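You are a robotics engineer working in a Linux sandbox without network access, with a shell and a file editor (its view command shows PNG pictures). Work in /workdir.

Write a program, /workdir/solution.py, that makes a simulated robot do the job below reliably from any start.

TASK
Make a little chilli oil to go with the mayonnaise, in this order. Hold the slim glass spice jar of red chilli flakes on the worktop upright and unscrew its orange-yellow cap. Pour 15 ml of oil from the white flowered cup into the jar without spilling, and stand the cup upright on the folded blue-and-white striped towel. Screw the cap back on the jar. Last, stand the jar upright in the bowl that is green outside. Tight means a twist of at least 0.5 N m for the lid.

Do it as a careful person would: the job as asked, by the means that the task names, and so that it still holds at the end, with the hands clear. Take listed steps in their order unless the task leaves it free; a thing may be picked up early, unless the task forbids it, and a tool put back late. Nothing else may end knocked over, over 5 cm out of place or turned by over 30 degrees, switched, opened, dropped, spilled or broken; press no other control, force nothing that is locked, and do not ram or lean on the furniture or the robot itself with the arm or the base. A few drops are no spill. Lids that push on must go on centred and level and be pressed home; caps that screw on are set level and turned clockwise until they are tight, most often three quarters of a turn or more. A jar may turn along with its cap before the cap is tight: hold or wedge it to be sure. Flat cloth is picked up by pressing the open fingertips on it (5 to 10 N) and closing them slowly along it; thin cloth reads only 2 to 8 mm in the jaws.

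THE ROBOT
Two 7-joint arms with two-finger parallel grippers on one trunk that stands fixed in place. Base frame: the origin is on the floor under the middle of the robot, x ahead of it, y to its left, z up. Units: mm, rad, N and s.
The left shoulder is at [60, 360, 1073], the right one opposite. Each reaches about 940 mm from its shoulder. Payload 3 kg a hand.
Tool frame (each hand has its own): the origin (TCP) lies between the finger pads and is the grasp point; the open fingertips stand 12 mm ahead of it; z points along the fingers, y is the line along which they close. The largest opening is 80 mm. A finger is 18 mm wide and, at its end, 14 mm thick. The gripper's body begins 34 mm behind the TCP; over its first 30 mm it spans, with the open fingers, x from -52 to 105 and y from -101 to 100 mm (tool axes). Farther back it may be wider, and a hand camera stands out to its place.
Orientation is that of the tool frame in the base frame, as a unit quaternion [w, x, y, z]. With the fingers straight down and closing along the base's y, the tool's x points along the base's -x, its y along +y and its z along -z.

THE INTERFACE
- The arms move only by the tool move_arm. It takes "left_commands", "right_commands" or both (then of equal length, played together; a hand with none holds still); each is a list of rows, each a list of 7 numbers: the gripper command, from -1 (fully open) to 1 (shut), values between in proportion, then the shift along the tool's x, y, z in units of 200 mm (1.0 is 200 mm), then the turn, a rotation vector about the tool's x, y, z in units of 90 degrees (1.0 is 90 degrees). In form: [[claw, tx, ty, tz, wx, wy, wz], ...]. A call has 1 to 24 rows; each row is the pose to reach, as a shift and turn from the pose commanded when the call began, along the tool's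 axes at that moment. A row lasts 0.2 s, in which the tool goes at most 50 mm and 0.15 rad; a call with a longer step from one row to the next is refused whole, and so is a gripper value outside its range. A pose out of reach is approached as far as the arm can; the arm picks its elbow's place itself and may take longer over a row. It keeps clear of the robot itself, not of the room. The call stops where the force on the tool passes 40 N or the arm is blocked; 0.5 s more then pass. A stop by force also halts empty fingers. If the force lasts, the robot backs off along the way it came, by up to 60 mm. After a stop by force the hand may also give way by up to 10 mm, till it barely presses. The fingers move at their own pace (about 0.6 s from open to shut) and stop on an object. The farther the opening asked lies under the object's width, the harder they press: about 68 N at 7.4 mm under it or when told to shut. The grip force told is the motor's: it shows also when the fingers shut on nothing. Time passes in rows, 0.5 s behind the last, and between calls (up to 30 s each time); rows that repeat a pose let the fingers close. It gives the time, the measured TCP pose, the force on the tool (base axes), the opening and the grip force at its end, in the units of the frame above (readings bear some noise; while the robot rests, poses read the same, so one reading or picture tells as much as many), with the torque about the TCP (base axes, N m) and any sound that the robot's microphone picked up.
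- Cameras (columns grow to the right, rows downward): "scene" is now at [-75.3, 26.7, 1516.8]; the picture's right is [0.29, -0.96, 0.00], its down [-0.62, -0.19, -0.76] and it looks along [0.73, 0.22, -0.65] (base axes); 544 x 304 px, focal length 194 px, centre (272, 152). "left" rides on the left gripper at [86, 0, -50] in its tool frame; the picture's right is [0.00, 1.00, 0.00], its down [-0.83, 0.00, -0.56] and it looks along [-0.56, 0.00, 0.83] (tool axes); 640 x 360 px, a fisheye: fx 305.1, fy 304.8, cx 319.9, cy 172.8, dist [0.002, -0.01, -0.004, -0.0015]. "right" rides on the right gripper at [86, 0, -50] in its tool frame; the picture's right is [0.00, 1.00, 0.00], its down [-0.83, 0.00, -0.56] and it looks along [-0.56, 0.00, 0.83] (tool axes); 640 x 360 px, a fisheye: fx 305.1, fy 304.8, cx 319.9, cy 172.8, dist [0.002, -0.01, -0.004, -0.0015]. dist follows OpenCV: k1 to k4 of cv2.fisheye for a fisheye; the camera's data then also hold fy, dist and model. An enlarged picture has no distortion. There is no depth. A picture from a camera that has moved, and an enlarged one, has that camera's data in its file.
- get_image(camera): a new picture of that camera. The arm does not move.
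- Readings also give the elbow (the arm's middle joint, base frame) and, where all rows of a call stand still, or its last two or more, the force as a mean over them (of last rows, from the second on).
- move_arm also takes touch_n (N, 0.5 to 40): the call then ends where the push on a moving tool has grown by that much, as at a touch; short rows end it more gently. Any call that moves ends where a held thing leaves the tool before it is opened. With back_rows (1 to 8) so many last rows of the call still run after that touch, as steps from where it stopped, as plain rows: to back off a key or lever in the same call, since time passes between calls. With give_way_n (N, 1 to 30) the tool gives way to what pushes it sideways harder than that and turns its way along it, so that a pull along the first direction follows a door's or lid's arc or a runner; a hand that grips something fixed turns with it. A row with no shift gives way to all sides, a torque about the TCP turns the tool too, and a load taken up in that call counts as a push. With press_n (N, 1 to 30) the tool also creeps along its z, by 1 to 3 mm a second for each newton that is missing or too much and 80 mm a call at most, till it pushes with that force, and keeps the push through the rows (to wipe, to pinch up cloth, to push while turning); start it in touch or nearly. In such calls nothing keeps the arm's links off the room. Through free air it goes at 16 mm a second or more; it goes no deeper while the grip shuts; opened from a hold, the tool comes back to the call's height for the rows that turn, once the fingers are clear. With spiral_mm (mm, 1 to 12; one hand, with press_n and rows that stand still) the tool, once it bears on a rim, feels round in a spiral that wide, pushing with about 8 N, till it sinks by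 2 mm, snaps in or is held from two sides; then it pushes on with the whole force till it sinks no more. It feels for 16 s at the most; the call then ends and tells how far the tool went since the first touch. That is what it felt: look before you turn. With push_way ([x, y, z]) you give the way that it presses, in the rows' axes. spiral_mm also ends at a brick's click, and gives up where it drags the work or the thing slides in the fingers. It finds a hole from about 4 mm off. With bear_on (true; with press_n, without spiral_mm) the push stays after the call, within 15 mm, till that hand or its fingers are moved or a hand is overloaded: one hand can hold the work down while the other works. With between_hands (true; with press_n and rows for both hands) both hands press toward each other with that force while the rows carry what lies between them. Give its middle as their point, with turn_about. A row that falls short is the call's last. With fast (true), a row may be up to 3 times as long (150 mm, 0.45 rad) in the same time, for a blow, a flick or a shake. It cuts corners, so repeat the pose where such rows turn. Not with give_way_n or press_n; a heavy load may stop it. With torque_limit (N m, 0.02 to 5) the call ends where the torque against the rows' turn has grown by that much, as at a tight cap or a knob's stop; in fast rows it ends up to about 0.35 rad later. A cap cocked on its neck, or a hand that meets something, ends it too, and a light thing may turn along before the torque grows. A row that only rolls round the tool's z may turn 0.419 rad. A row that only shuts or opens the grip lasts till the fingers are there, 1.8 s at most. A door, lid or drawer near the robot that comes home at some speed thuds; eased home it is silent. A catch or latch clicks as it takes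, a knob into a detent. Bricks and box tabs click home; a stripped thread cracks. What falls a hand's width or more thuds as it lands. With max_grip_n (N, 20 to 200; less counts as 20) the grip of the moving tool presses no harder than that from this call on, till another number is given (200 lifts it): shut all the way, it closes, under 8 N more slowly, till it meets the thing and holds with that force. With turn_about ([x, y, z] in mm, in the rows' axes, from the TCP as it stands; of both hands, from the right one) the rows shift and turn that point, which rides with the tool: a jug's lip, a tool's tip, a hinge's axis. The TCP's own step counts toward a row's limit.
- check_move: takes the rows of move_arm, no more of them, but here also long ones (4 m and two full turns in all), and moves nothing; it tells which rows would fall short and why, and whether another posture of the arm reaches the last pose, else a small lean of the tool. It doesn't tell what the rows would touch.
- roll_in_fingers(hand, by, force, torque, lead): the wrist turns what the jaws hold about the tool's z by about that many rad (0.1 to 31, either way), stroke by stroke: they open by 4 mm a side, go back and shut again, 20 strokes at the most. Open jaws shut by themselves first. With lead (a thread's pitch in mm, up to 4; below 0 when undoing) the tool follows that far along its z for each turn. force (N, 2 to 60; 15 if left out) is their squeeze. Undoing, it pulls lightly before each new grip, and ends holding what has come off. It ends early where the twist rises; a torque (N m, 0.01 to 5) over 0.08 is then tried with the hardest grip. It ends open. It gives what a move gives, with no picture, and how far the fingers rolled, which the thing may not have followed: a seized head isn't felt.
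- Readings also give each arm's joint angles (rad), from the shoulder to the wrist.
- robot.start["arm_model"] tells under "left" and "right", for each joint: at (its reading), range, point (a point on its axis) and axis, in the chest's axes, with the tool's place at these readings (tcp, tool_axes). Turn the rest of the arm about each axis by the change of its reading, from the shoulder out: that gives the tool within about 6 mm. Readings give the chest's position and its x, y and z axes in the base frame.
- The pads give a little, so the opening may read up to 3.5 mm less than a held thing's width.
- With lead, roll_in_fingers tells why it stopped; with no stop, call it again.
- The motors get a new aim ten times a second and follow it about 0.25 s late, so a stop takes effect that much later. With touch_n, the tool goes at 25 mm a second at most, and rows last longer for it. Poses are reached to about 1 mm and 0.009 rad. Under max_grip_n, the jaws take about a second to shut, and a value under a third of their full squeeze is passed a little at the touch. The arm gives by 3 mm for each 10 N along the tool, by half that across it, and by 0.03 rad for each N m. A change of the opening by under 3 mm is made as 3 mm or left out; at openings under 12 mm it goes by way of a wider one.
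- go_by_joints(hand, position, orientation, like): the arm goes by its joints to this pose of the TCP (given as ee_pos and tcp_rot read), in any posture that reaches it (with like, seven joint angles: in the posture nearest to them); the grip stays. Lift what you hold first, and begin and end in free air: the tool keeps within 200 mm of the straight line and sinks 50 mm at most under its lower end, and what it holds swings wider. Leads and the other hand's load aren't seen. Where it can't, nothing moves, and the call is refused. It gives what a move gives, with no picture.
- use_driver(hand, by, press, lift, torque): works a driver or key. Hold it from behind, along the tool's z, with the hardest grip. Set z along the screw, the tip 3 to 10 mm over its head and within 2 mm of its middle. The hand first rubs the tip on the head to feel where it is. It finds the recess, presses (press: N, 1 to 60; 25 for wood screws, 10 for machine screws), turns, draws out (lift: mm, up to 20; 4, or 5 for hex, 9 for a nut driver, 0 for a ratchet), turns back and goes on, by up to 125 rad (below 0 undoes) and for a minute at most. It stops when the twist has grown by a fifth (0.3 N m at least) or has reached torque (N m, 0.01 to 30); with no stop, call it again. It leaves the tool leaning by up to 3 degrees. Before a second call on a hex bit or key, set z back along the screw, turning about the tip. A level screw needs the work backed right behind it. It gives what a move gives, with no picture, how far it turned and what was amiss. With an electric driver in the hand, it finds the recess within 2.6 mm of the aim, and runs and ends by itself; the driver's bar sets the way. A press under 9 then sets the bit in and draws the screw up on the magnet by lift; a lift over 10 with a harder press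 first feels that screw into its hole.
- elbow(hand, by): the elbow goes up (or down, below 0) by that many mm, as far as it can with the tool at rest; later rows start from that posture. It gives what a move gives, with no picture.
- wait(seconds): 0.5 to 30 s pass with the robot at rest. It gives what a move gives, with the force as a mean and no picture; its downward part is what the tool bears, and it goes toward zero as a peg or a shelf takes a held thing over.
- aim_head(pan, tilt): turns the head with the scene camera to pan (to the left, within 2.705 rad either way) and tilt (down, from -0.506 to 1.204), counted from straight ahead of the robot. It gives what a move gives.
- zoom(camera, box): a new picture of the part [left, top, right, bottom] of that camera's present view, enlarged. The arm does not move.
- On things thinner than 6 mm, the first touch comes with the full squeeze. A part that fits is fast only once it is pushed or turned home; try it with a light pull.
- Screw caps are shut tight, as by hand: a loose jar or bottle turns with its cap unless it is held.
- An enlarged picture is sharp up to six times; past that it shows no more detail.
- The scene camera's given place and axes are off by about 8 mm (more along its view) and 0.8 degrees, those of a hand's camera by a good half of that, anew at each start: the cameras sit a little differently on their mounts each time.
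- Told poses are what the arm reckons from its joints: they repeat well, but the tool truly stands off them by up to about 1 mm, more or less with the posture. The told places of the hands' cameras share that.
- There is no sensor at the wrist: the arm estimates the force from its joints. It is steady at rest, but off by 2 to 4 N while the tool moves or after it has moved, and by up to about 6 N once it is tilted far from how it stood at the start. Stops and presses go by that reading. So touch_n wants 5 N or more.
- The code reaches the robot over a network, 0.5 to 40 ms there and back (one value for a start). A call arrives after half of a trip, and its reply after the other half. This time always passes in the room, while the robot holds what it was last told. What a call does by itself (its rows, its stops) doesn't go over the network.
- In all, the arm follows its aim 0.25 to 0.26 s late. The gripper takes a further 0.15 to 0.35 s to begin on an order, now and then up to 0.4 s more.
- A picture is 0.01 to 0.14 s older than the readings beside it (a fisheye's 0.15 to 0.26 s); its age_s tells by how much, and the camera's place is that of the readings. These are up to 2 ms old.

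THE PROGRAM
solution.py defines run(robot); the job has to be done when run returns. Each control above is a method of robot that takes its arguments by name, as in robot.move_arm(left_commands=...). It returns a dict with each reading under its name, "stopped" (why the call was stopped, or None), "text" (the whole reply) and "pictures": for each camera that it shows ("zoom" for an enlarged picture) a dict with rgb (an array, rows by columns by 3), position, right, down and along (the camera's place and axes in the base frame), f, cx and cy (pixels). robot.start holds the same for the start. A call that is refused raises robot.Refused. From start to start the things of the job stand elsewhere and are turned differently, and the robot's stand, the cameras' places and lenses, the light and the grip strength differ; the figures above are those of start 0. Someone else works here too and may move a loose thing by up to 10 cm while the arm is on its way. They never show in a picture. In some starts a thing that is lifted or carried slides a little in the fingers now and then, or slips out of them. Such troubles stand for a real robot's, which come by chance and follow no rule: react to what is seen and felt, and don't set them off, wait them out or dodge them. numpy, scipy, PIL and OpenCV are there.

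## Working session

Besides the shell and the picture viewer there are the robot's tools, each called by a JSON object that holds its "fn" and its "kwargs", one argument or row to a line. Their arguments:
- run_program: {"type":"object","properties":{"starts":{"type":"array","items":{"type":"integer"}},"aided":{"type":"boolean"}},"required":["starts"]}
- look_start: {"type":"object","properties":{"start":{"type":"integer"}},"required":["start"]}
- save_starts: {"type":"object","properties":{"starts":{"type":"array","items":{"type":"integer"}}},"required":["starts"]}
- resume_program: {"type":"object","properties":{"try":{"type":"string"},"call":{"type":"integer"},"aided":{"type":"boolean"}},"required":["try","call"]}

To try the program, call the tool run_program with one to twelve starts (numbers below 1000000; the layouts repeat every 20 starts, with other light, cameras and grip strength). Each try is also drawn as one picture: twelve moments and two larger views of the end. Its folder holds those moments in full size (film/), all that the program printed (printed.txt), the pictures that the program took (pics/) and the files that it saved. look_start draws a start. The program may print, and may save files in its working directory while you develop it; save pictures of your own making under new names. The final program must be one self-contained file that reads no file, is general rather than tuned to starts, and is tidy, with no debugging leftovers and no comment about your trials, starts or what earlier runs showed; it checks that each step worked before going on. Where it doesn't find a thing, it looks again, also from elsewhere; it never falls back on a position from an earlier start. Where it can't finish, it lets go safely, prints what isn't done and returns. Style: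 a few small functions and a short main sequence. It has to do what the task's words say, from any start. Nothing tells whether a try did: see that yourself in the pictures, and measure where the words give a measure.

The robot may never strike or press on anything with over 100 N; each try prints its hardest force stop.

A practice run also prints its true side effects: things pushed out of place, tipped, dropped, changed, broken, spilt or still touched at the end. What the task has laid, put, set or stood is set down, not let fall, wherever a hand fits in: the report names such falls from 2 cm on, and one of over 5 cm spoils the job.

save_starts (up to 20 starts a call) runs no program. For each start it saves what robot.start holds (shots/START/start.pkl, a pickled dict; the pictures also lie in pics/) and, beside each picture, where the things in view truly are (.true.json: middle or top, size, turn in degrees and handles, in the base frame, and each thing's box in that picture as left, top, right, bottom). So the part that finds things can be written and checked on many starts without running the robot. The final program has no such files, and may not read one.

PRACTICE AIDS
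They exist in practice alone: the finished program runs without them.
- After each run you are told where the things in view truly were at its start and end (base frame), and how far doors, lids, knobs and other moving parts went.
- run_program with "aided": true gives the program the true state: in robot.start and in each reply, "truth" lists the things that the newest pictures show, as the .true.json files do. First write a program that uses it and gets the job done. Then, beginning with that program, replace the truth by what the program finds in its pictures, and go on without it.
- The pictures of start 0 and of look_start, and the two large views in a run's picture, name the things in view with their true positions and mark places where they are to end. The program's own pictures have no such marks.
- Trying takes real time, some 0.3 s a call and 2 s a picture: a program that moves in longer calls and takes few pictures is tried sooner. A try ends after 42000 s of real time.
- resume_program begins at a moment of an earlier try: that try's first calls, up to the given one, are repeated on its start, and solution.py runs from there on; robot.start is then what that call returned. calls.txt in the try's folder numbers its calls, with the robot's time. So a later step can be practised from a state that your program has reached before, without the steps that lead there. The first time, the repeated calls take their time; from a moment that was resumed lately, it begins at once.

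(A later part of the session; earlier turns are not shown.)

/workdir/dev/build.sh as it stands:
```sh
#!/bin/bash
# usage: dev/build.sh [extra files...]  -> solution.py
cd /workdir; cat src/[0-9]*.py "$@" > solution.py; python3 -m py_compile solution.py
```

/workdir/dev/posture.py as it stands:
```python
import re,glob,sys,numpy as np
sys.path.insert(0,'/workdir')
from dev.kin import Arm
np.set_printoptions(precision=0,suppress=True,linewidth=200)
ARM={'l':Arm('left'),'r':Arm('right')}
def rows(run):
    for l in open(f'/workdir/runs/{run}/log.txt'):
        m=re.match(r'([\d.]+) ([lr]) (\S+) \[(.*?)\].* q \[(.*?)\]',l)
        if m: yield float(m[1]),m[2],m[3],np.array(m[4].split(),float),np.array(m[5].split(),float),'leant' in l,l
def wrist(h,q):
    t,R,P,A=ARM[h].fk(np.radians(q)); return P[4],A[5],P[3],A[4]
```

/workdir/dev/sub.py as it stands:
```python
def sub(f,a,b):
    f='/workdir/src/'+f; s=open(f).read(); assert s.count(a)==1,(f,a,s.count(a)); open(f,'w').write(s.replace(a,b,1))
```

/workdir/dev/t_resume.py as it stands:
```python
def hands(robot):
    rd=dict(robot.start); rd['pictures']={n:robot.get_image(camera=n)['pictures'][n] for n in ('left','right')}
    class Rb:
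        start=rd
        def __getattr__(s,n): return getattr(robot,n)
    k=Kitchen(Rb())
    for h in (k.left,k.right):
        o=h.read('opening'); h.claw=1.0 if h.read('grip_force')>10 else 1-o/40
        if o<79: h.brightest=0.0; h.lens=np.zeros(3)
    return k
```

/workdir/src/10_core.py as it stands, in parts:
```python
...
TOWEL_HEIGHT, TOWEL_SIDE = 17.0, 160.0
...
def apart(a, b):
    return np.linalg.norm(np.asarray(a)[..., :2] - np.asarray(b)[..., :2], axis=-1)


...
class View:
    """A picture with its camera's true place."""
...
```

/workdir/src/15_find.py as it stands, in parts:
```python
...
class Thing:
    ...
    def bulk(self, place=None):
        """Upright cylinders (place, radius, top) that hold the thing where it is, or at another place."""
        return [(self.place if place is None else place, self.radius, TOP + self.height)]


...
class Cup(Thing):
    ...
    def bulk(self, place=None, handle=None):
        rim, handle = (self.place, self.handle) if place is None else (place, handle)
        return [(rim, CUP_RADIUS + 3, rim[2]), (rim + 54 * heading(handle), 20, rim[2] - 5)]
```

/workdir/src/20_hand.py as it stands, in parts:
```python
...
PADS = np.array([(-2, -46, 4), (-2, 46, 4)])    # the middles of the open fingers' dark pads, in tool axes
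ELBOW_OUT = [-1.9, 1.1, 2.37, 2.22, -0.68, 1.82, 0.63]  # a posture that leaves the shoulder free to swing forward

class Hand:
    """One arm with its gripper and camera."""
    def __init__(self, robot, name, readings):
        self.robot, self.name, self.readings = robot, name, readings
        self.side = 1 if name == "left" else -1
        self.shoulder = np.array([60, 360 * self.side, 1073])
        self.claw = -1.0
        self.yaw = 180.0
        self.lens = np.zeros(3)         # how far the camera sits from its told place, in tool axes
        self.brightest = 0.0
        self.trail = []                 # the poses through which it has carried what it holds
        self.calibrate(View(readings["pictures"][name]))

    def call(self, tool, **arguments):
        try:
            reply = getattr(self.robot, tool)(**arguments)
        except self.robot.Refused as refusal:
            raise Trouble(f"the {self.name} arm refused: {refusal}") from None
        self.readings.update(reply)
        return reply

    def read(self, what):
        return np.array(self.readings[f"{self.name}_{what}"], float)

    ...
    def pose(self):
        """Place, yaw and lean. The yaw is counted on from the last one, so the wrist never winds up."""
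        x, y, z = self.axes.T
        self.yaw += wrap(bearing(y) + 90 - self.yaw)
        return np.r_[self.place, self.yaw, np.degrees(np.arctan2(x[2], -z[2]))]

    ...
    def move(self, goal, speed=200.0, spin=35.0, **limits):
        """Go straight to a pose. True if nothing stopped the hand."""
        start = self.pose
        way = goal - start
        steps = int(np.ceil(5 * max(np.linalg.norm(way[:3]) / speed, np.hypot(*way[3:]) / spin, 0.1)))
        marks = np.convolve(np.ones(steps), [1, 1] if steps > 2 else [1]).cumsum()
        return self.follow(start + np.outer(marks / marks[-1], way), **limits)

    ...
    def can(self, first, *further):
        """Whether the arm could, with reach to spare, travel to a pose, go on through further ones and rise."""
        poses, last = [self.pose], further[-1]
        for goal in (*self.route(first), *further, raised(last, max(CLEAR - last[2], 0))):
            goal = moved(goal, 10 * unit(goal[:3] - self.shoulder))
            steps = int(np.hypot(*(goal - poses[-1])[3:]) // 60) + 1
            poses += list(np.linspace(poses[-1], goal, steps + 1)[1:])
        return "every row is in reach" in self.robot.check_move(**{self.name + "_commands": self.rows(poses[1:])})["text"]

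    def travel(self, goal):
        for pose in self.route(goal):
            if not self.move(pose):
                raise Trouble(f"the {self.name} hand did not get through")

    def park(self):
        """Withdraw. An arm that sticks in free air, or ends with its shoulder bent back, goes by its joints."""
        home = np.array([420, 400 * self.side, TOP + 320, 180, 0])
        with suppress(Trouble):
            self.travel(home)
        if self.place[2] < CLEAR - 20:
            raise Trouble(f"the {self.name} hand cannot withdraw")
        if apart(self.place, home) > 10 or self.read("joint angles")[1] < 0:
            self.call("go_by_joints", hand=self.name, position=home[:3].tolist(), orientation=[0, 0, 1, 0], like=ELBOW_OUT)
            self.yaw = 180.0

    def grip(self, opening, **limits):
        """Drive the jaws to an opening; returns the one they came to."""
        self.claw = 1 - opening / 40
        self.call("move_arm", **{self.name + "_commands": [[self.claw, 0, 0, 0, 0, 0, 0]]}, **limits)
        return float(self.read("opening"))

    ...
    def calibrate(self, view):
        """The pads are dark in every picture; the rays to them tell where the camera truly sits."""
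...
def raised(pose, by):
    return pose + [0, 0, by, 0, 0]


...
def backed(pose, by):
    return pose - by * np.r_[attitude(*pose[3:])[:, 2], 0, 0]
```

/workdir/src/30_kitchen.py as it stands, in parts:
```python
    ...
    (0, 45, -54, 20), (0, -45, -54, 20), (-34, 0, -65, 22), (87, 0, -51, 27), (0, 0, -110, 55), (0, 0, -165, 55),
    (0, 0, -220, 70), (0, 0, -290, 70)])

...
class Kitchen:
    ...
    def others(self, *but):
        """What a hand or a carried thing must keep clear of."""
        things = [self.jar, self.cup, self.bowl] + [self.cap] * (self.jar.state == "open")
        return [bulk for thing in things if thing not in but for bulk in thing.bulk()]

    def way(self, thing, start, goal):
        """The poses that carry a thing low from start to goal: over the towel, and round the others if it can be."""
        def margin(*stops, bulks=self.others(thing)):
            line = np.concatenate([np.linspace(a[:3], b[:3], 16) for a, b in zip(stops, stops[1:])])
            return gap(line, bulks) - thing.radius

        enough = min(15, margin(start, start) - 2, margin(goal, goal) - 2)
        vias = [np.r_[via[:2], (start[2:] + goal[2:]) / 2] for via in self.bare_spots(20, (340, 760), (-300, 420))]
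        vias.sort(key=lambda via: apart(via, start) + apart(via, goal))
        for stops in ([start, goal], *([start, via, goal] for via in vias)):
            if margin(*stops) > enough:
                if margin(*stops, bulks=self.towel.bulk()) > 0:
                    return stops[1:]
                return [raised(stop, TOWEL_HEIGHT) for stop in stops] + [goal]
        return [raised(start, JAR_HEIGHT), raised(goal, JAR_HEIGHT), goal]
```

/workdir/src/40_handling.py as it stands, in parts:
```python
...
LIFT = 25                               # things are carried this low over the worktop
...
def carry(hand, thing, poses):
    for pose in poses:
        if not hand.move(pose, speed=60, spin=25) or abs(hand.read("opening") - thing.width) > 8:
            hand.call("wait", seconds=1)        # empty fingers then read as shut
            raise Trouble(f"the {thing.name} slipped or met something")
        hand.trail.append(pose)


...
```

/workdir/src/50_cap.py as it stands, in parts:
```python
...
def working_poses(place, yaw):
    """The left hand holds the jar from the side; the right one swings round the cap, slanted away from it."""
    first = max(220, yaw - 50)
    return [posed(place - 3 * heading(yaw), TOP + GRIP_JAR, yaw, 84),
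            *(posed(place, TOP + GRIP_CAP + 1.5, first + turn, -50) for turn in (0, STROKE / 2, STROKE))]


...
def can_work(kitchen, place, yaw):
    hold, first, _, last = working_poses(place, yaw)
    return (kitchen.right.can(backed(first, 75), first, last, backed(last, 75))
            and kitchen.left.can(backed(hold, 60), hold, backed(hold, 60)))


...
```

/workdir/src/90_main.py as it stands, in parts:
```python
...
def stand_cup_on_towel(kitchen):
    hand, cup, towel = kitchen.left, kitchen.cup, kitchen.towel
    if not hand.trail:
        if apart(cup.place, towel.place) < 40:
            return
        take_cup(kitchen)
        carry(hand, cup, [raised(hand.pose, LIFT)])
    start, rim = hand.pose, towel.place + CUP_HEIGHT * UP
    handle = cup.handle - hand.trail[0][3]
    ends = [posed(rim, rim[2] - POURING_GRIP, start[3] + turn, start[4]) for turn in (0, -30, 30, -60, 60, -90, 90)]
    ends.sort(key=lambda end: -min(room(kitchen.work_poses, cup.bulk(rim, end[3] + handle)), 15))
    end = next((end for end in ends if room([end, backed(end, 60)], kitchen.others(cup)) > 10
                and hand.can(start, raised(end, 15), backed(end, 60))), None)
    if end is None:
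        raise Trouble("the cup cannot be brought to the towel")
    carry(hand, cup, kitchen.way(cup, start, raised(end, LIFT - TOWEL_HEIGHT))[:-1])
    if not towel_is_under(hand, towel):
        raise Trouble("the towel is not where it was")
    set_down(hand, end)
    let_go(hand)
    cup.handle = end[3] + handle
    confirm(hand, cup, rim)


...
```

{"fn": "resume_program", "kwargs": {
  "try": "035_start175",
  "call": 319,
  "aided": true
}}

```text
start 175: the program ran to its end; ended at 560 s after 17 calls; force stops 0; side effects: chilli flakes jar/cap is still touched; picture: runs/038_start175/film.png
truly, at the start (base frame, mm): chilli flakes jar middle [591.0, 145.0, 950.0], turned -175.0 degrees; flowered cup middle [422.0, 34.0, 943.0], turned 94.0 degrees; folded tea towel middle [532.0, 314.0, 908.0], turned 178.0 degrees; dip bowl top [412.0, -346.0, 908.0], turned -24.0 degrees; lid middle [591.0, 145.0, 994.0], turned -175.0 degrees; kettle lid middle [976.0, 364.0, 1115.0], turned to -0.0 degrees (shut 0.0, open 82.0); blender on key middle [751.0, -402.0, 1227.0], slid to -0.0 (shut 0.0, open 2.0); blender turbo key middle [745.0, -404.0, 1203.0], slid to -0.0 (shut 0.0, open 2.0); speed dial middle [782.0, -391.0, 1269.0], turned to 0.0 degrees (shut 0.0, open 160.0); kitchen scale tare button middle [734.0, 55.0, 919.0], slid to -0.0 (shut 0.0, open 2.0); stick blender middle [769.0, -396.0, 1171.0], turned -70.0 degrees; kettle switch middle [902.0, 282.0, 938.0], turned to 0.0 degrees (shut 0.0, open 14.0)
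truly, at the end (base frame, mm): chilli flakes jar middle [411.0, -365.0, 969.0], turned 142.0 degrees; flowered cup middle [516.0, 306.0, 959.0], turned 138.0 degrees; folded tea towel middle [527.0, 313.0, 908.0], turned 177.0 degrees; dip bowl top [412.0, -346.0, 908.0], turned -24.0 degrees; lid middle [411.0, -366.0, 1014.0], turned -81.0 degrees; green bowl middle [412.0, -346.0, 934.0], turned -24.0 degrees; top drawer middle [529.0, -335.0, 780.0], slid to 0.0 (shut 0.0, open 475.0); blending beaker middle [693.0, -423.0, 977.0], turned -90.0 degrees; blender shaft middle [720.0, -413.0, 1000.0], turned -70.0 degrees; stick blender middle [769.0, -396.0, 1171.0], turned -70.0 degrees; second drawer middle [529.0, -335.0, 636.0], slid to 0.0 (shut 0.0, open 475.0)
truly, parts that move: kettle lid turns from 0 (shut) to 82 (open) degrees: -0 at the start, -0 to -0 on the way, -0 at the end; blender on key slides from 0 (shut) to 2 (open) mm: -0 at the start, -0 to -0 on the way, -0 at the end; blender turbo key slides from 0 (shut) to 2 (open) mm: -0 at the start, -0 to -0 on the way, -0 at the end; speed dial turns from 0 (shut) to 160 (open) degrees: 0 at the start, 0 to 0 on the way, 0 at the end; kitchen scale tare button slides from 0 (shut) to 2 (open) mm: -0 at the start, -0 to -0 on the way, -0 at the end; kettle switch turns from 0 (shut) to 14 (open) degrees: 0 at the start, 0 to 0 on the way, 0 at the end; socket switch turns from -9 (shut) to 9 (open) degrees: 9 at the start, 9 to 9 on the way, 9 at the end; top drawer slides from 0 (shut) to 475 (open) mm: 0 at the start, 0 to 0 on the way, 0 at the end
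start [ 4.1060e+02 -3.4630e+02  1.0032e+03  1.8270e+02  2.0000e-01] 38.6 [410.0, -346.0, 958.0] 0 [-1.4 -1.3  0.6]
53 [ 4.1040e+02 -3.4630e+02  1.0031e+03  1.8320e+02 -3.0000e-01] 52.6 [411.0, -352.0, 958.0] 1 [-1.2 -1.1  0. ]
80 [ 4.1040e+02 -3.4610e+02  1.0031e+03  1.8320e+02 -3.0000e-01] 79.6 [412.0, -364.0, 959.0] 3 [-1.1 -0.3  0.3]
shut [ 4.1040e+02 -3.4640e+02  1.0032e+03  1.8320e+02 -2.0000e-01] 38.6 [410.0, -346.0, 958.0] 1 [-0.9 -0.7  0.1]
70 [ 4.1040e+02 -3.4640e+02  1.0031e+03  1.8320e+02 -2.0000e-01] 69.6 [411.0, -361.0, 958.0] 1 [-0.8 -0.6  0. ]
down [ 4.1170e+02 -3.4670e+02  1.0031e+03  1.8260e+02  3.0000e-01] 69.6 [412.0, -361.0, 958.0] 1 [ 0.  -1.   0.3]
80 [ 4.1090e+02 -3.4660e+02  1.0032e+03  1.8260e+02  2.0000e-01] 79.6 [411.0, -364.0, 959.0] 4 [ 0.   0.2 -0.1]
up12 [ 4.1060e+02 -3.4570e+02  1.0143e+03  1.8260e+02  2.0000e-01] 79.6 [411.0, -365.0, 969.0] 1 [ 0.2 -1.  -2.4]
```

```bash
cd /workdir && cat > dev/t_cling.py <<'E'

def run(robot):
    np.set_printoptions(precision=1,suppress=True)
    k=hands(robot); h=k.right
    def show(tag):
        r=h.call('get_image',camera='right'); T={t['name']:t for t in r['truth']}
        j=T['chilli flakes jar']; print(tag,h.pose.round(1),h.read('opening'),j['centre'],j.get('tilt'),j['yaw'],h.read('wrist_force'))
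    p=h.pose
    h.grip(53); show('53')
    for d in(3,6,9):
        h.move(raised(p,-d),speed=8); show('down%d'%d)
    h.grip(80); show('80'); h.move(raised(p,8),speed=30); show('up8')
    h.grip(53); h.move(p,speed=20)
    for a in(8,-8):
        h.move(p+[0,0,-3,0,a],speed=20,spin=10); show('lean%d'%a)
    h.move(p,speed=20,spin=10)
    h.move(p+[0,0,-5,30,0],speed=20,spin=20); show('turn')
    h.move(raised(p,8),speed=30); show('up8')
E
bash dev/build.sh dev/t_resume.py dev/t_cling.py
```

```text
(no output)
```

{"fn": "resume_program", "kwargs": {
  "try": "035_start175",
  "call": 319,
  "aided": true
}}

```text
start 175: the program ran to its end; ended at 573 s after 25 calls; force stops 1, the hardest at 41 N; side effects: chilli flakes jar/cap is still touched; picture: runs/039_start175/film.png
truly, at the start (base frame, mm): chilli flakes jar middle [591.0, 145.0, 950.0], turned -175.0 degrees; flowered cup middle [422.0, 34.0, 943.0], turned 94.0 degrees; folded tea towel middle [532.0, 314.0, 908.0], turned 178.0 degrees; dip bowl top [412.0, -346.0, 908.0], turned -24.0 degrees; lid middle [591.0, 145.0, 994.0], turned -175.0 degrees; kettle lid middle [976.0, 364.0, 1115.0], turned to -0.0 degrees (shut 0.0, open 82.0); blender on key middle [751.0, -402.0, 1227.0], slid to -0.0 (shut 0.0, open 2.0); blender turbo key middle [745.0, -404.0, 1203.0], slid to -0.0 (shut 0.0, open 2.0); speed dial middle [782.0, -391.0, 1269.0], turned to 0.0 degrees (shut 0.0, open 160.0); kitchen scale tare button middle [734.0, 55.0, 919.0], slid to -0.0 (shut 0.0, open 2.0); stick blender middle [769.0, -396.0, 1171.0], turned -70.0 degrees; kettle switch middle [902.0, 282.0, 938.0], turned to 0.0 degrees (shut 0.0, open 14.0)
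truly, at the end (base frame, mm): chilli flakes jar middle [410.0, -349.0, 959.0], turned 142.0 degrees; flowered cup middle [516.0, 306.0, 959.0], turned 138.0 degrees; folded tea towel middle [527.0, 313.0, 908.0], turned 177.0 degrees; dip bowl top [412.0, -346.0, 908.0], turned -24.0 degrees; lid middle [410.0, -352.0, 1004.0], turned -81.0 degrees; green bowl middle [412.0, -346.0, 934.0], turned -24.0 degrees; top drawer middle [529.0, -335.0, 780.0], slid to 0.0 (shut 0.0, open 475.0); blending beaker middle [693.0, -423.0, 977.0], turned -90.0 degrees; blender shaft middle [720.0, -413.0, 1000.0], turned -70.0 degrees; second drawer middle [529.0, -335.0, 636.0], slid to 0.0 (shut 0.0, open 475.0); stick blender middle [769.0, -396.0, 1171.0], turned -70.0 degrees
truly, parts that move: kettle lid turns from 0 (shut) to 82 (open) degrees: -0 at the start, -0 to -0 on the way, -0 at the end; blender on key slides from 0 (shut) to 2 (open) mm: -0 at the start, -0 to -0 on the way, -0 at the end; blender turbo key slides from 0 (shut) to 2 (open) mm: -0 at the start, -0 to -0 on the way, -0 at the end; speed dial turns from 0 (shut) to 160 (open) degrees: 0 at the start, 0 to 0 on the way, 0 at the end; kitchen scale tare button slides from 0 (shut) to 2 (open) mm: -0 at the start, -0 to -0 on the way, -0 at the end; kettle switch turns from 0 (shut) to 14 (open) degrees: 0 at the start, 0 to 0 on the way, 0 at the end; top drawer slides from 0 (shut) to 475 (open) mm: 0 at the start, 0 to 0 on the way, 0 at the end; second drawer slides from 0 (shut) to 475 (open) mm: 0 at the start, 0 to 0 on the way, 0 at the end
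53 [ 410.3 -346.2 1003.1  183.2   -0.2] 52.6 [411.0, -352.0, 958.0] 1 142.0 [-1.3 -1.   0.6]
down3 [ 411.3 -346.5 1003.   182.8    0.2] 52.6 [411.0, -352.0, 958.0] 1 142.0 [-1.7 -1.2  6.9]
down6 [ 411.5 -346.3 1003.   182.5    0.2] 52.6 [411.0, -352.0, 958.0] 1 142.0 [-3.4 -2.1 20. ]
down9 [ 412.6 -347.  1002.9  182.3   -0.1] 52.6 [413.0, -354.0, 958.0] 0 141.0 [ 0.4 -1.3  4.4]
80 [ 412.8 -346.9 1002.4  182.3    0. ] 79.6 [413.0, -364.0, 959.0] 4 141.0 [ 0.  -0.1  3.3]
up8 [ 410.1 -345.5 1010.5  182.7   -0. ] 79.6 [411.0, -365.0, 966.0] 1 142.0 [ 0.6 -0.6 -2.6]
lean8 [ 412.1 -346.3 1003.3  182.9    7.6] 52.8 [406.0, -351.0, 960.0] 8 142.0 [ 3.1 -1.9  7.7]
lean-8 [ 408.2 -346.7 1002.6  182.6   -6.1] 52.8 [411.0, -350.0, 959.0] 6 142.0 [-4.8 -1.9 15.6]
turn [ 411.2 -347.4 1002.1  212.6    0.7] 52.8 [411.0, -350.0, 959.0] 6 172.0 [-0.5 -3.3 23.5]
up8 [ 409.5 -345.6 1003.   183.1    0.2] 52.6 [410.0, -349.0, 959.0] 5 142.0 [ 2.3 -0.5  3.5]
```

```bash
cd /workdir; grep -n " 52[5-9]\.\| 53[0-9]\." runs/035_start175/calls.txt | cut -c1-40; cat > dev/t_cling.py <<'E'

def run(robot):
    np.set_printoptions(precision=1,suppress=True)
    k=hands(robot); h=k.right
    def show(tag):
        r=h.call('get_image',camera='right'); T={t['name']:t for t in r['truth']}
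        j=T['chilli flakes jar']; print(tag,h.pose.round(1),h.read('opening'),j['centre'],j.get('tilt'),j['yaw'],h.read('grip_force'))
    show('start')
    for n in(25,40,200,200):
        h.grip(0,max_grip_n=n); show('shut%d'%n); h.call('wait',seconds=8); h.grip(60); show('open')
E
bash dev/build.sh dev/t_resume.py dev/t_cling.py
```

```text
308:308 525.9 s move_arm
309:309 527.5 s move_arm
310:310 529.3 s move_arm
311:311 534.6 s move_arm
312:312 536.0 s move_arm
313:313 538.3 s move_arm
```

{"fn": "resume_program", "kwargs": {
  "try": "035_start175",
  "call": 308,
  "aided": true
}}

```text
start 175: the program ran to its end; ended at 573 s after 23 calls; force stops 0; side effects: none; picture: runs/040_start175/film.png
truly, at the start (base frame, mm): chilli flakes jar middle [591.0, 145.0, 950.0], turned -175.0 degrees; flowered cup middle [422.0, 34.0, 943.0], turned 94.0 degrees; folded tea towel middle [532.0, 314.0, 908.0], turned 178.0 degrees; dip bowl top [412.0, -346.0, 908.0], turned -24.0 degrees; lid middle [591.0, 145.0, 994.0], turned -175.0 degrees; kettle lid middle [976.0, 364.0, 1115.0], turned to -0.0 degrees (shut 0.0, open 82.0); blender on key middle [751.0, -402.0, 1227.0], slid to -0.0 (shut 0.0, open 2.0); blender turbo key middle [745.0, -404.0, 1203.0], slid to -0.0 (shut 0.0, open 2.0); speed dial middle [782.0, -391.0, 1269.0], turned to 0.0 degrees (shut 0.0, open 160.0); kitchen scale tare button middle [734.0, 55.0, 919.0], slid to -0.0 (shut 0.0, open 2.0); stick blender middle [769.0, -396.0, 1171.0], turned -70.0 degrees; kettle switch middle [902.0, 282.0, 938.0], turned to 0.0 degrees (shut 0.0, open 14.0)
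truly, at the end (base frame, mm): chilli flakes jar middle [592.0, 42.0, 950.0], turned 177.0 degrees; flowered cup middle [516.0, 306.0, 959.0], turned 138.0 degrees; folded tea towel middle [527.0, 313.0, 908.0], turned 177.0 degrees; dip bowl top [412.0, -346.0, 908.0], turned -24.0 degrees; lid middle [592.0, 42.0, 995.0], turned -46.0 degrees; kitchen scale tare button middle [734.0, 55.0, 919.0], slid to -0.0 (shut 0.0, open 2.0); kitchen scale middle [820.0, 110.0, 909.0], turned -90.0 degrees; blender plug middle [870.0, -90.0, 952.0], turned -90.0 degrees; socket switch middle [891.0, -157.0, 952.0], turned to 9.0 degrees (shut -9.0, open 9.0); kettle switch middle [902.0, 282.0, 938.0], turned to 0.0 degrees (shut 0.0, open 14.0); green bowl middle [412.0, -346.0, 934.0], turned -24.0 degrees; top drawer middle [529.0, -335.0, 780.0], slid to 0.0 (shut 0.0, open 475.0)
truly, parts that move: kettle lid turns from 0 (shut) to 82 (open) degrees: -0 at the start, -0 to -0 on the way, -0 at the end; blender on key slides from 0 (shut) to 2 (open) mm: -0 at the start, -0 to -0 on the way, -0 at the end; blender turbo key slides from 0 (shut) to 2 (open) mm: -0 at the start, -0 to -0 on the way, -0 at the end; speed dial turns from 0 (shut) to 160 (open) degrees: 0 at the start, 0 to 0 on the way, 0 at the end; kitchen scale tare button slides from 0 (shut) to 2 (open) mm: -0 at the start, -0 to -0 on the way, -0 at the end; kettle switch turns from 0 (shut) to 14 (open) degrees: 0 at the start, 0 to 0 on the way, 0 at the end; socket switch turns from -9 (shut) to 9 (open) degrees: 9 at the start, 9 to 9 on the way, 9 at the end; top drawer slides from 0 (shut) to 475 (open) mm: 0 at the start, 0 to 0 on the way, 0 at the end
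start [592.1  42.1 995.7 217.   -0.1] 53.0 [592.0, 41.0, 950.0] 0 176.0 0.0
shut25 [592.1  42.  995.7 217.   -0.1] 38.8 [592.0, 41.0, 950.0] 0 176.0 20.9
open [592.1  42.  995.7 217.   -0.1] 60.0 [592.0, 41.0, 950.0] 0 176.0 0.0
shut40 [592.2  41.9 995.7 217.   -0.1] 38.8 [592.0, 42.0, 950.0] 0 176.0 40.7
open [592.3  41.9 995.7 217.   -0.1] 60.0 [592.0, 41.0, 950.0] 0 176.0 0.0
shut200 [592.2  41.9 995.7 217.   -0.1] 38.8 [592.0, 42.0, 950.0] 0 176.0 67.8
open [592.3  41.9 995.7 217.   -0.1] 59.8 [592.0, 42.0, 950.0] 0 176.0 0.0
shut200 [592.3  41.9 995.7 217.   -0.1] 38.8 [592.0, 42.0, 950.0] 0 176.0 68.3
open [592.3  41.9 995.7 217.   -0.1] 59.8 [592.0, 42.0, 950.0] 0 177.0 0.0
```

```bash
cd /workdir; cat > /tmp/e.py <<'E'
exec(open('dev/sub.py').read())
sub('20_hand.py','ELBOW_OUT = [-1.9, 1.1, 2.37, 2.22, -0.68, 1.82, 0.63]  # a posture that leaves the shoulder free to swing forward',
 'ELBOW_UP = [0, -0.6, 0, 2.2, 0, 1.5, 0]         # from this posture on, the wrist stays high over the worktop')
sub('20_hand.py','''        """Withdraw. An arm that sticks in free air, or ends with its shoulder bent back, goes by its joints."""''',
 '''        """Withdraw, and bring the elbow back up. An arm that sticks in free air goes by its joints."""''')
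sub('20_hand.py','''        if apart(self.place, home) > 10 or self.read("joint angles")[1] < 0:
            self.call("go_by_joints", hand=self.name, position=home[:3].tolist(), orientation=[0, 0, 1, 0], like=ELBOW_OUT)
''','''        if apart(self.place, home) > 10 or np.abs(self.read("joint angles") - ELBOW_UP).max() > 0.6:
            self.call("go_by_joints", hand=self.name, position=home[:3].tolist(), orientation=[0, 0, 1, 0], like=ELBOW_UP)
''')
sub('20_hand.py','''        self.calibrate(View(readings''','''        self.barred = []                # poses that it did not get through to
        self.calibrate(View(readings''')
sub('20_hand.py','''        poses, last = [self.pose], further[-1]
''','''        if any(np.abs(first - pose).max() < 9 for pose in self.barred):
            return False
        poses, last = [self.pose], further[-1]
''')
sub('20_hand.py','''            if not self.move(pose):
                raise''','''            if not self.move(pose):
                self.barred.append(goal)
                raise''')
sub('30_kitchen.py',"(0, 0, -220, 70), (0, 0, -290, 70)])","(0, 0, -220, 70), (0, 0, -290, 70), (60, 62, -207, 48)])")
sub('50_cap.py',"first = max(220, yaw - 50)","first = max(220, yaw - 45)")
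sub('50_cap.py',"first + turn, -50) for turn","first + turn, -40) for turn")
sub('30_kitchen.py','''        """The poses that carry a thing low from start to goal: over the towel, and round the others if it can be."""
        def margin(*stops, bulks=self.others(thing)):''','''        """The poses that carry a thing low from start to goal: over flat things, and round the others if it can be."""
        flat = self.towel.bulk() + self.cap.bulk() * (self.jar.state == "open")

        def margin(*stops, bulks=self.others(thing, self.cap)):''')
sub('30_kitchen.py',"bulks=self.towel.bulk()) > 0","bulks=flat) > 0")
sub('90_main.py',"    carry(hand, cup, kitchen.way(cup, start, raised(end, LIFT - TOWEL_HEIGHT))[:-1])",
 "    carry(hand, cup, [*kitchen.way(cup, start, raised(end, LIFT - TOWEL_HEIGHT))[:-1], raised(end, LIFT)])")
sub('90_main.py',"hand.can(start, raised(end, 15), backed(end, 60))","hand.can(start, raised(end, LIFT), end, backed(end, 60))")
E
python3 /tmp/e.py; cat > /tmp/p3.py <<'E'
exec(open('dev/posture.py').read())
R=np.diag([-1,1,-1.])
for h,s in(('l',1),('r',-1)):
    q,e=ARM[h].ik(np.array([420,400*s,1220.]),R,[0,-.6,0,2.2,0,1.5,0],ref=[0,-.6,0,2.2,0,1.5,0]); print(np.round(q*100),e)
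for f in sorted(glob.glob('runs/03[45]*')):
    run=f.split('/')[1]
    print(run[-3:],[tag.split('/')[-3][:5] for t,h,tag,p,q,le,l in rows(run) if 'carry' in tag and p[2]>1060 and 'bowl' not in tag][::2],end='; ')
E
python3 /tmp/p3.py
```

```text
[ -3. -62.  -6. 228.  -4. 148.  -7.] 2.2744389146257097e-13
[ -3. -62.  -6. 228.  -4. 148.  -7.] 6.980560456389512e-13
160 []; 161 []; 163 ['pour_', 'pour_']; 165 ['pour_', 'pour_']; 166 []; 168 ['pour_', 'stand', 'stand']; 169 []; 178 []; 162 []; 164 []; 167 []; 170 []; 171 []; 172 []; 173 []; 174 []; 175 []; 176 ['pour_', 'stand', 'stand']; 177 []; 179 ['pour_', 'pour_']; 
```

```bash
cd /workdir && python3 - <<'E'
exec(open('dev/sub.py').read())
sub('50_cap.py',"backed(first, 75), first, last, backed(last, 75))","backed(first, 60), first, last, backed(last, 60))")
E
cat >> dev/hooks.py <<'E'
_call3=Hand.call
def _leant(h,tool,**a):
    r=_call3(h,tool,**a)
    for l in r['text'].split('\n'):
        if 'leant' in l: print('LEANT',round(h.readings['clock']),l[:70])
    return r
Hand.call=_leant
E
bash dev/build.sh dev/hooks.py
```

```text
(no output)
```

{"fn": "run_program", "kwargs": {
  "starts": [184,190,193,195,196,198,181,188],
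  "aided": true
}}

```text
start 184: the program ran to its end; ended at 908 s after 561 calls; force stops 0; side effects: chilli flakes jar tipped; picture: runs/041_start184/film.png
truly, at the start (base frame, mm): chilli flakes jar middle [883.0, 171.0, 950.0], turned 91.0 degrees; flowered cup middle [725.0, 52.0, 943.0], turned 62.0 degrees; folded tea towel middle [797.0, 431.0, 908.0], turned -45.0 degrees; dip bowl top [703.0, -300.0, 908.0], turned 97.0 degrees; green bowl middle [703.0, -300.0, 934.0], turned 97.0 degrees; lid middle [883.0, 171.0, 994.0], turned 91.0 degrees
truly, at the end (base frame, mm): chilli flakes jar middle [703.0, -292.0, 943.0], turned 22.0 degrees; flowered cup middle [776.0, 425.0, 959.0], turned 101.0 degrees; folded tea towel middle [797.0, 431.0, 908.0], turned -45.0 degrees; dip bowl top [703.0, -298.0, 908.0], turned 96.0 degrees; lid middle [693.0, -251.0, 958.0], turned -177.0 degrees; green bowl middle [703.0, -298.0, 934.0], turned 96.0 degrees
truly, parts that move: kitchen scale tare button slides from 0 (shut) to 2 (open) mm: -0 at the start, -0 to -0 on the way, -0 at the end; kettle switch turns from 0 (shut) to 14 (open) degrees: 0 at the start, 0 to 0 on the way, 0 at the end; top drawer slides from 0 (shut) to 475 (open) mm: 0 at the start, 0 to 0 on the way, 0 at the end; second drawer slides from 0 (shut) to 475 (open) mm: 0 at the start, 0 to 0 on the way, 0 at the end; blender turbo key slides from 0 (shut) to 2 (open) mm: -0 at the start, -0 to -0 on the way, -0 at the end; socket switch turns from -9 (shut) to 9 (open) degrees: 9 at the start, 9 to 9 on the way, 9 at the end; blender on key slides from 0 (shut) to 2 (open) mm: -0 at the start, -0 to -0 on the way, -0 at the end; speed dial turns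 from 0 (shut) to 160 (open) degrees: 0 at the start, 0 to 0 on the way, 0 at the end
SOUND 545 heard: thud
stand_jar_in_bowl: the jar does not stand where it was put
stand_jar_in_bowl: the fingers missed the jar
stand_jar_in_bowl: the cap is nowhere to be seen
stand_jar_in_bowl: the cap is nowhere to be seen
stand_jar_in_bowl: the cap is nowhere to be seen
stand_jar_in_bowl: the fallen jar is out of reach
stand_jar_in_bowl: the fallen jar is out of reach
stand_jar_in_bowl: the fallen jar is out of reach
t 908 depths [22.8, 22.83, 18.01]
Not done: stand jar in bowl

start 190: the program ran to its end; ended at 546 s after 326 calls; force stops 0; side effects: none; picture: runs/041_start190/film.png
truly, at the start (base frame, mm): chilli flakes jar middle [673.0, 235.0, 950.0], turned 124.0 degrees; flowered cup middle [533.0, -26.0, 943.0], turned -163.0 degrees; folded tea towel middle [565.0, 415.0, 908.0], turned 161.0 degrees; dip bowl top [470.0, -429.0, 908.0], turned -124.0 degrees; lid middle [673.0, 235.0, 994.0], turned 124.0 degrees; blender turbo key middle [795.0, -354.0, 1203.0], slid to -0.0 (shut 0.0, open 2.0); speed dial middle [832.0, -341.0, 1269.0], turned to 0.0 degrees (shut 0.0, open 160.0); stick blender middle [819.0, -346.0, 1171.0], turned -70.0 degrees
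truly, at the end (base frame, mm): chilli flakes jar middle [469.0, -430.0, 958.0], turned 43.0 degrees; flowered cup middle [571.0, 401.0, 959.0], turned -155.0 degrees; folded tea towel middle [565.0, 415.0, 908.0], turned 161.0 degrees; dip bowl top [470.0, -429.0, 908.0], turned -124.0 degrees; lid middle [469.0, -430.0, 1002.0], turned 177.0 degrees; green bowl middle [470.0, -429.0, 934.0], turned -124.0 degrees; blender turbo key middle [795.0, -354.0, 1203.0], slid to -0.0 (shut 0.0, open 2.0); blender on key middle [801.0, -352.0, 1227.0], slid to -0.0 (shut 0.0, open 2.0); stick blender middle [819.0, -346.0, 1171.0], turned -70.0 degrees; blender shaft middle [770.0, -363.0, 1000.0], turned -70.0 degrees; blending beaker middle [743.0, -373.0, 977.0], turned -90.0 degrees; speed dial middle [832.0, -341.0, 1269.0], turned to 0.0 degrees (shut 0.0, open 160.0)
truly, parts that move: blender turbo key slides from 0 (shut) to 2 (open) mm: -0 at the start, -0 to -0 on the way, -0 at the end; speed dial turns from 0 (shut) to 160 (open) degrees: 0 at the start, 0 to 0 on the way, 0 at the end; kitchen scale tare button slides from 0 (shut) to 2 (open) mm: -0 at the start, -0 to -0 on the way, -0 at the end; socket switch turns from -9 (shut) to 9 (open) degrees: 9 at the start, 9 to 9 on the way, 9 at the end; kettle switch turns from 0 (shut) to 14 (open) degrees: 0 at the start, 0 to 0 on the way, 0 at the end; kettle lid turns from 0 (shut) to 82 (open) degrees: -0 at the start, -0 to -0 on the way, -0 at the end; blender on key slides from 0 (shut) to 2 (open) mm: -0 at the start, -0 to -0 on the way, -0 at the end; top drawer slides from 0 (shut) to 475 (open) mm: 0 at the start, 0 to 0 on the way, 0 at the end
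t 546 depths [23.55, 23.6, 18.59]
All done.

start 193: the program ran to its end; ended at 594 s after 350 calls; force stops 0; side effects: none; picture: runs/041_start193/film.png
truly, at the start (base frame, mm): chilli flakes jar middle [665.0, 194.0, 950.0], turned 58.0 degrees; flowered cup middle [538.0, -17.0, 943.0], turned -69.0 degrees; folded tea towel middle [458.0, 157.0, 908.0], turned -73.0 degrees; dip bowl top [484.0, -341.0, 908.0], turned 44.0 degrees; lid middle [665.0, 194.0, 994.0], turned 58.0 degrees; blender on key middle [801.0, -352.0, 1227.0], slid to -0.0 (shut 0.0, open 2.0); blender turbo key middle [795.0, -354.0, 1203.0], slid to -0.0 (shut 0.0, open 2.0); speed dial middle [832.0, -341.0, 1269.0], turned to 0.0 degrees (shut 0.0, open 160.0); stick blender middle [819.0, -346.0, 1171.0], turned -70.0 degrees; green bowl middle [484.0, -341.0, 934.0], turned 44.0 degrees
truly, at the end (base frame, mm): chilli flakes jar middle [482.0, -341.0, 958.0], turned 17.0 degrees; flowered cup middle [469.0, 165.0, 959.0], turned -46.0 degrees; folded tea towel middle [458.0, 157.0, 908.0], turned -73.0 degrees; dip bowl top [484.0, -341.0, 908.0], turned 44.0 degrees; lid middle [482.0, -341.0, 1003.0], turned 150.0 degrees; green bowl middle [484.0, -341.0, 934.0], turned 44.0 degrees; blender turbo key middle [795.0, -354.0, 1203.0], slid to -0.0 (shut 0.0, open 2.0); blender on key middle [801.0, -352.0, 1227.0], slid to -0.0 (shut 0.0, open 2.0); stick blender middle [819.0, -346.0, 1171.0], turned -70.0 degrees; blender shaft middle [770.0, -363.0, 1000.0], turned -70.0 degrees; blending beaker middle [743.0, -373.0, 977.0], turned -90.0 degrees; speed dial middle [832.0, -341.0, 1269.0], turned to 0.0 degrees (shut 0.0, open 160.0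)
truly, parts that move: blender on key slides from 0 (shut) to 2 (open) mm: -0 at the start, -0 to -0 on the way, -0 at the end; blender turbo key slides from 0 (shut) to 2 (open) mm: -0 at the start, -0 to -0 on the way, -0 at the end; speed dial turns from 0 (shut) to 160 (open) degrees: 0 at the start, 0 to 0 on the way, 0 at the end; kitchen scale tare button slides from 0 (shut) to 2 (open) mm: -0 at the start, -0 to -0 on the way, -0 at the end; socket switch turns from -9 (shut) to 9 (open) degrees: 9 at the start, 9 to 9 on the way, 9 at the end; kettle switch turns from 0 (shut) to 14 (open) degrees: 0 at the start, 0 to 0 on the way, 0 at the end; kettle lid turns from 0 (shut) to 82 (open) degrees: -0 at the start, -0 to -0 on the way, -0 at the end; top drawer slides from 0 (shut) to 475 (open) mm: 0 at the start, 0 to 0 on the way, 0 at the end
t 594 depths [23.7, 23.71, 23.39, 23.35, 19.77, 19.22]
All done.

start 195: the program ran to its end; ended at 548 s after 326 calls; force stops 0; side effects: none; picture: runs/041_start195/film.png
truly, at the start (base frame, mm): chilli flakes jar middle [591.0, 145.0, 950.0], turned -175.0 degrees; flowered cup middle [422.0, 34.0, 943.0], turned 94.0 degrees; folded tea towel middle [532.0, 314.0, 908.0], turned 178.0 degrees; dip bowl top [412.0, -346.0, 908.0], turned -24.0 degrees; lid middle [591.0, 145.0, 994.0], turned -175.0 degrees; green bowl middle [412.0, -346.0, 934.0], turned -24.0 degrees; blender turbo key middle [745.0, -404.0, 1203.0], slid to -0.0 (shut 0.0, open 2.0); blender on key middle [751.0, -402.0, 1227.0], slid to -0.0 (shut 0.0, open 2.0); stick blender middle [769.0, -396.0, 1171.0], turned -70.0 degrees; speed dial middle [782.0, -391.0, 1269.0], turned to 0.0 degrees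 (shut 0.0, open 160.0); kitchen scale tare button middle [734.0, 55.0, 919.0], slid to -0.0 (shut 0.0, open 2.0)
truly, at the end (base frame, mm): chilli flakes jar middle [410.0, -347.0, 958.0], turned 142.0 degrees; flowered cup middle [520.0, 305.0, 959.0], turned 139.0 degrees; folded tea towel middle [532.0, 314.0, 908.0], turned 178.0 degrees; dip bowl top [412.0, -346.0, 908.0], turned -24.0 degrees; lid middle [410.0, -347.0, 1002.0], turned -94.0 degrees; green bowl middle [412.0, -346.0, 934.0], turned -24.0 degrees; blender turbo key middle [745.0, -404.0, 1203.0], slid to -0.0 (shut 0.0, open 2.0); blender on key middle [751.0, -402.0, 1227.0], slid to -0.0 (shut 0.0, open 2.0); stick blender middle [769.0, -396.0, 1171.0], turned -70.0 degrees; blender shaft middle [720.0, -413.0, 1000.0], turned -70.0 degrees; speed dial middle [782.0, -391.0, 1269.0], turned to 0.0 degrees (shut 0.0, open 160.0); blending beaker middle [693.0, -422.0, 977.0], turned -90.0 degrees
truly, parts that move: blender turbo key slides from 0 (shut) to 2 (open) mm: -0 at the start, -0 to -0 on the way, -0 at the end; blender on key slides from 0 (shut) to 2 (open) mm: -0 at the start, -0 to -0 on the way, -0 at the end; speed dial turns from 0 (shut) to 160 (open) degrees: 0 at the start, 0 to 0 on the way, 0 at the end; kitchen scale tare button slides from 0 (shut) to 2 (open) mm: -0 at the start, -0 to -0 on the way, -0 at the end; socket switch turns from -9 (shut) to 9 (open) degrees: 9 at the start, 9 to 9 on the way, 9 at the end; kettle lid turns from 0 (shut) to 82 (open) degrees: -0 at the start, -0 to -0 on the way, -0 at the end; kettle switch turns from 0 (shut) to 14 (open) degrees: 0 at the start, 0 to 0 on the way, 0 at the end; top drawer slides from 0 (shut) to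 475 (open) mm: 0 at the start, 0 to 0 on the way, 0 at the end
t 548 depths [22.71, 22.8, 22.56, 18.03]
All done.

start 196: the program ran to its end; ended at 668 s after 414 calls; force stops 0; side effects: none; picture: runs/041_start196/film.png
truly, at the start (base frame, mm): chilli flakes jar middle [831.0, 18.0, 950.0], turned 153.0 degrees; flowered cup middle [726.0, -130.0, 943.0], turned 178.0 degrees; folded tea towel middle [579.0, 297.0, 908.0], turned -179.0 degrees; dip bowl top [639.0, -495.0, 908.0], turned 2.0 degrees
truly, at the end (base frame, mm): chilli flakes jar middle [639.0, -495.0, 958.0], turned 89.0 degrees; flowered cup middle [580.0, 282.0, 959.0], turned -152.0 degrees; folded tea towel middle [579.0, 297.0, 908.0], turned -179.0 degrees; dip bowl top [639.0, -495.0, 908.0], turned 2.0 degrees; lid middle [639.0, -495.0, 1002.0], turned -150.0 degrees; green bowl middle [639.0, -495.0, 934.0], turned 2.0 degrees
truly, parts that move: kitchen scale tare button slides from 0 (shut) to 2 (open) mm: -0 at the start, -0 to -0 on the way, -0 at the end; kettle switch turns from 0 (shut) to 14 (open) degrees: 0 at the start, 0 to 0 on the way, 0 at the end; socket switch turns from -9 (shut) to 9 (open) degrees: 9 at the start, 9 to 9 on the way, 9 at the end; kettle lid turns from 0 (shut) to 82 (open) degrees: -0 at the start, -0 to -0 on the way, -0 at the end; top drawer slides from 0 (shut) to 475 (open) mm: 0 at the start, 0 to 0 on the way, 0 at the end; second drawer slides from 0 (shut) to 475 (open) mm: 0 at the start, 0 to 0 on the way, 0 at the end
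stand_cup_on_towel: the cup slipped or met something
stand_jar_in_bowl: the jar slipped or met something
t 668 depths [20.97, 20.99, 16.34]
All done.

start 198: the program ran to its end; ended at 741 s after 549 calls; force stops 0; side effects: none; picture: runs/041_start198/film.png
truly, at the start (base frame, mm): chilli flakes jar middle [844.0, 154.0, 950.0], turned 64.0 degrees; flowered cup middle [724.0, -108.0, 943.0], turned 173.0 degrees; folded tea towel middle [645.0, 170.0, 908.0], turned 167.0 degrees; dip bowl top [699.0, -494.0, 908.0], turned -126.0 degrees; lid middle [844.0, 154.0, 994.0], turned 64.0 degrees
truly, at the end (base frame, mm): chilli flakes jar middle [698.0, -493.0, 958.0], turned 1.0 degrees; flowered cup middle [643.0, 174.0, 959.0], turned -2.0 degrees; folded tea towel middle [645.0, 170.0, 908.0], turned 167.0 degrees; dip bowl top [699.0, -494.0, 908.0], turned -126.0 degrees; lid middle [698.0, -493.0, 1002.0], turned 124.0 degrees; green bowl middle [699.0, -494.0, 934.0], turned -126.0 degrees
truly, parts that move: kitchen scale tare button slides from 0 (shut) to 2 (open) mm: -0 at the start, -0 to -0 on the way, -0 at the end; top drawer slides from 0 (shut) to 475 (open) mm: 0 at the start, 0 to 0 on the way, 0 at the end; socket switch turns from -9 (shut) to 9 (open) degrees: 9 at the start, 9 to 9 on the way, 9 at the end; blender turbo key slides from 0 (shut) to 2 (open) mm: -0 at the start, -0 to -0 on the way, -0 at the end; second drawer slides from 0 (shut) to 475 (open) mm: 0 at the start, 0 to 0 on the way, 0 at the end; kettle switch turns from 0 (shut) to 14 (open) degrees: 0 at the start, 0 to 0 on the way, 0 at the end; kettle lid turns from 0 (shut) to 82 (open) degrees: -0 at the start, -0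 to -0 on the way, -0 at the end; blender on key slides from 0 (shut) to 2 (open) mm: -0 at the start, -0 to -0 on the way, -0 at the end
open_jar: the jar slipped or met something
pour_oil: the left hand cannot take the cup
pour_oil: the left hand cannot take the cup
t 741 depths [23.11, 23.1, 18.69]
All done.

start 181: the program ran to its end; ended at 503 s after 297 calls; force stops 0; side effects: none; picture: runs/041_start181/film.png
truly, at the start (base frame, mm): chilli flakes jar middle [612.0, 41.0, 950.0], turned -46.0 degrees; flowered cup middle [486.0, -168.0, 943.0], turned 72.0 degrees; folded tea towel middle [526.0, 390.0, 908.0], turned 119.0 degrees; dip bowl top [425.0, -448.0, 908.0], turned 28.0 degrees; blender on key middle [751.0, -402.0, 1227.0], slid to -0.0 (shut 0.0, open 2.0); blender turbo key middle [745.0, -404.0, 1203.0], slid to -0.0 (shut 0.0, open 2.0); speed dial middle [782.0, -391.0, 1269.0], turned to 0.0 degrees (shut 0.0, open 160.0); stick blender middle [769.0, -396.0, 1171.0], turned -70.0 degrees; blender shaft middle [720.0, -413.0, 1000.0], turned -70.0 degrees; blending beaker middle [693.0, -423.0, 977.0], turned -90.0 degrees; lid middle [612.0, 41.0, 994.0], turned -46.0 degrees; green bowl middle [425.0, -448.0, 934.0], turned 28.0 degrees; blender cord middle [859.0, -319.0, 957.0]
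truly, at the end (base frame, mm): chilli flakes jar middle [424.0, -448.0, 958.0], turned -95.0 degrees; flowered cup middle [522.0, 394.0, 959.0], turned 39.0 degrees; folded tea towel middle [526.0, 390.0, 908.0], turned 120.0 degrees; dip bowl top [425.0, -448.0, 908.0], turned 28.0 degrees; lid middle [424.0, -448.0, 1002.0], turned 29.0 degrees; green bowl middle [425.0, -448.0, 934.0], turned 28.0 degrees; blender turbo key middle [745.0, -404.0, 1203.0], slid to -0.0 (shut 0.0, open 2.0); blender on key middle [751.0, -402.0, 1227.0], slid to -0.0 (shut 0.0, open 2.0); stick blender middle [769.0, -396.0, 1171.0], turned -70.0 degrees; speed dial middle [782.0, -391.0, 1269.0], turned to 0.0 degrees (shut 0.0, open 160.0); blender shaft middle [720.0, -413.0, 1000.0], turned -70.0 degrees; blending beaker middle [693.0, -423.0, 977.0], turned -90.0 degrees
truly, parts that move: blender on key slides from 0 (shut) to 2 (open) mm: -0 at the start, -0 to -0 on the way, -0 at the end; blender turbo key slides from 0 (shut) to 2 (open) mm: -0 at the start, -0 to -0 on the way, -0 at the end; speed dial turns from 0 (shut) to 160 (open) degrees: 0 at the start, 0 to 0 on the way, 0 at the end; kitchen scale tare button slides from 0 (shut) to 2 (open) mm: -0 at the start, -0 to -0 on the way, -0 at the end; socket switch turns from -9 (shut) to 9 (open) degrees: 9 at the start, 9 to 9 on the way, 9 at the end; kettle lid turns from 0 (shut) to 82 (open) degrees: -0 at the start, -0 to -0 on the way, -0 at the end; kettle switch turns from 0 (shut) to 14 (open) degrees: 0 at the start, 0 to 0 on the way, 0 at the end; top drawer slides from 0 (shut) to 475 (open) mm: 0 at the start, 0 to 0 on the way, 0 at the end
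t 503 depths [20.64, 20.66, 15.89]
All done.

start 188: the program ran to its end; ended at 624 s after 381 calls; force stops 0; side effects: none; picture: runs/041_start188/film.png
truly, at the start (base frame, mm): chilli flakes jar middle [775.0, 89.0, 950.0], turned 32.0 degrees; flowered cup middle [732.0, -129.0, 943.0], turned 172.0 degrees; folded tea towel middle [638.0, 394.0, 908.0], turned -8.0 degrees; dip bowl top [621.0, -418.0, 908.0], turned -179.0 degrees; green bowl middle [621.0, -418.0, 934.0], turned -179.0 degrees; lid middle [775.0, 89.0, 994.0], turned 33.0 degrees; blender turbo key middle [945.0, -404.0, 1203.0], slid to -0.0 (shut 0.0, open 2.0); blender on key middle [951.0, -402.0, 1227.0], slid to -0.0 (shut 0.0, open 2.0)
truly, at the end (base frame, mm): chilli flakes jar middle [619.0, -420.0, 958.0], turned -25.0 degrees; flowered cup middle [640.0, 378.0, 959.0], turned -158.0 degrees; folded tea towel middle [638.0, 394.0, 908.0], turned -8.0 degrees; dip bowl top [621.0, -418.0, 908.0], turned -179.0 degrees; lid middle [619.0, -420.0, 1002.0], turned 102.0 degrees; green bowl middle [621.0, -418.0, 934.0], turned -179.0 degrees
truly, parts that move: blender turbo key slides from 0 (shut) to 2 (open) mm: -0 at the start, -0 to -0 on the way, -0 at the end; blender on key slides from 0 (shut) to 2 (open) mm: -0 at the start, -0 to -0 on the way, -0 at the end; kitchen scale tare button slides from 0 (shut) to 2 (open) mm: -0 at the start, -0 to -0 on the way, -0 at the end; kettle switch turns from 0 (shut) to 14 (open) degrees: 0 at the start, 0 to 0 on the way, 0 at the end; socket switch turns from -9 (shut) to 9 (open) degrees: 9 at the start, 9 to 9 on the way, 9 at the end; top drawer slides from 0 (shut) to 475 (open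) mm: 0 at the start, 0 to 0 on the way, 0 at the end; second drawer slides from 0 (shut) to 475 (open) mm: 0 at the start, 0 to 0 on the way, 0 at the end; speed dial turns from 0 (shut) to 160 (open) degrees: 0 at the start, 0 to 0 on the way, 0 at the end
stand_cup_on_towel: the cup slipped or met something
t 624 depths [25.47, 25.54, 20.55]
All done.
```

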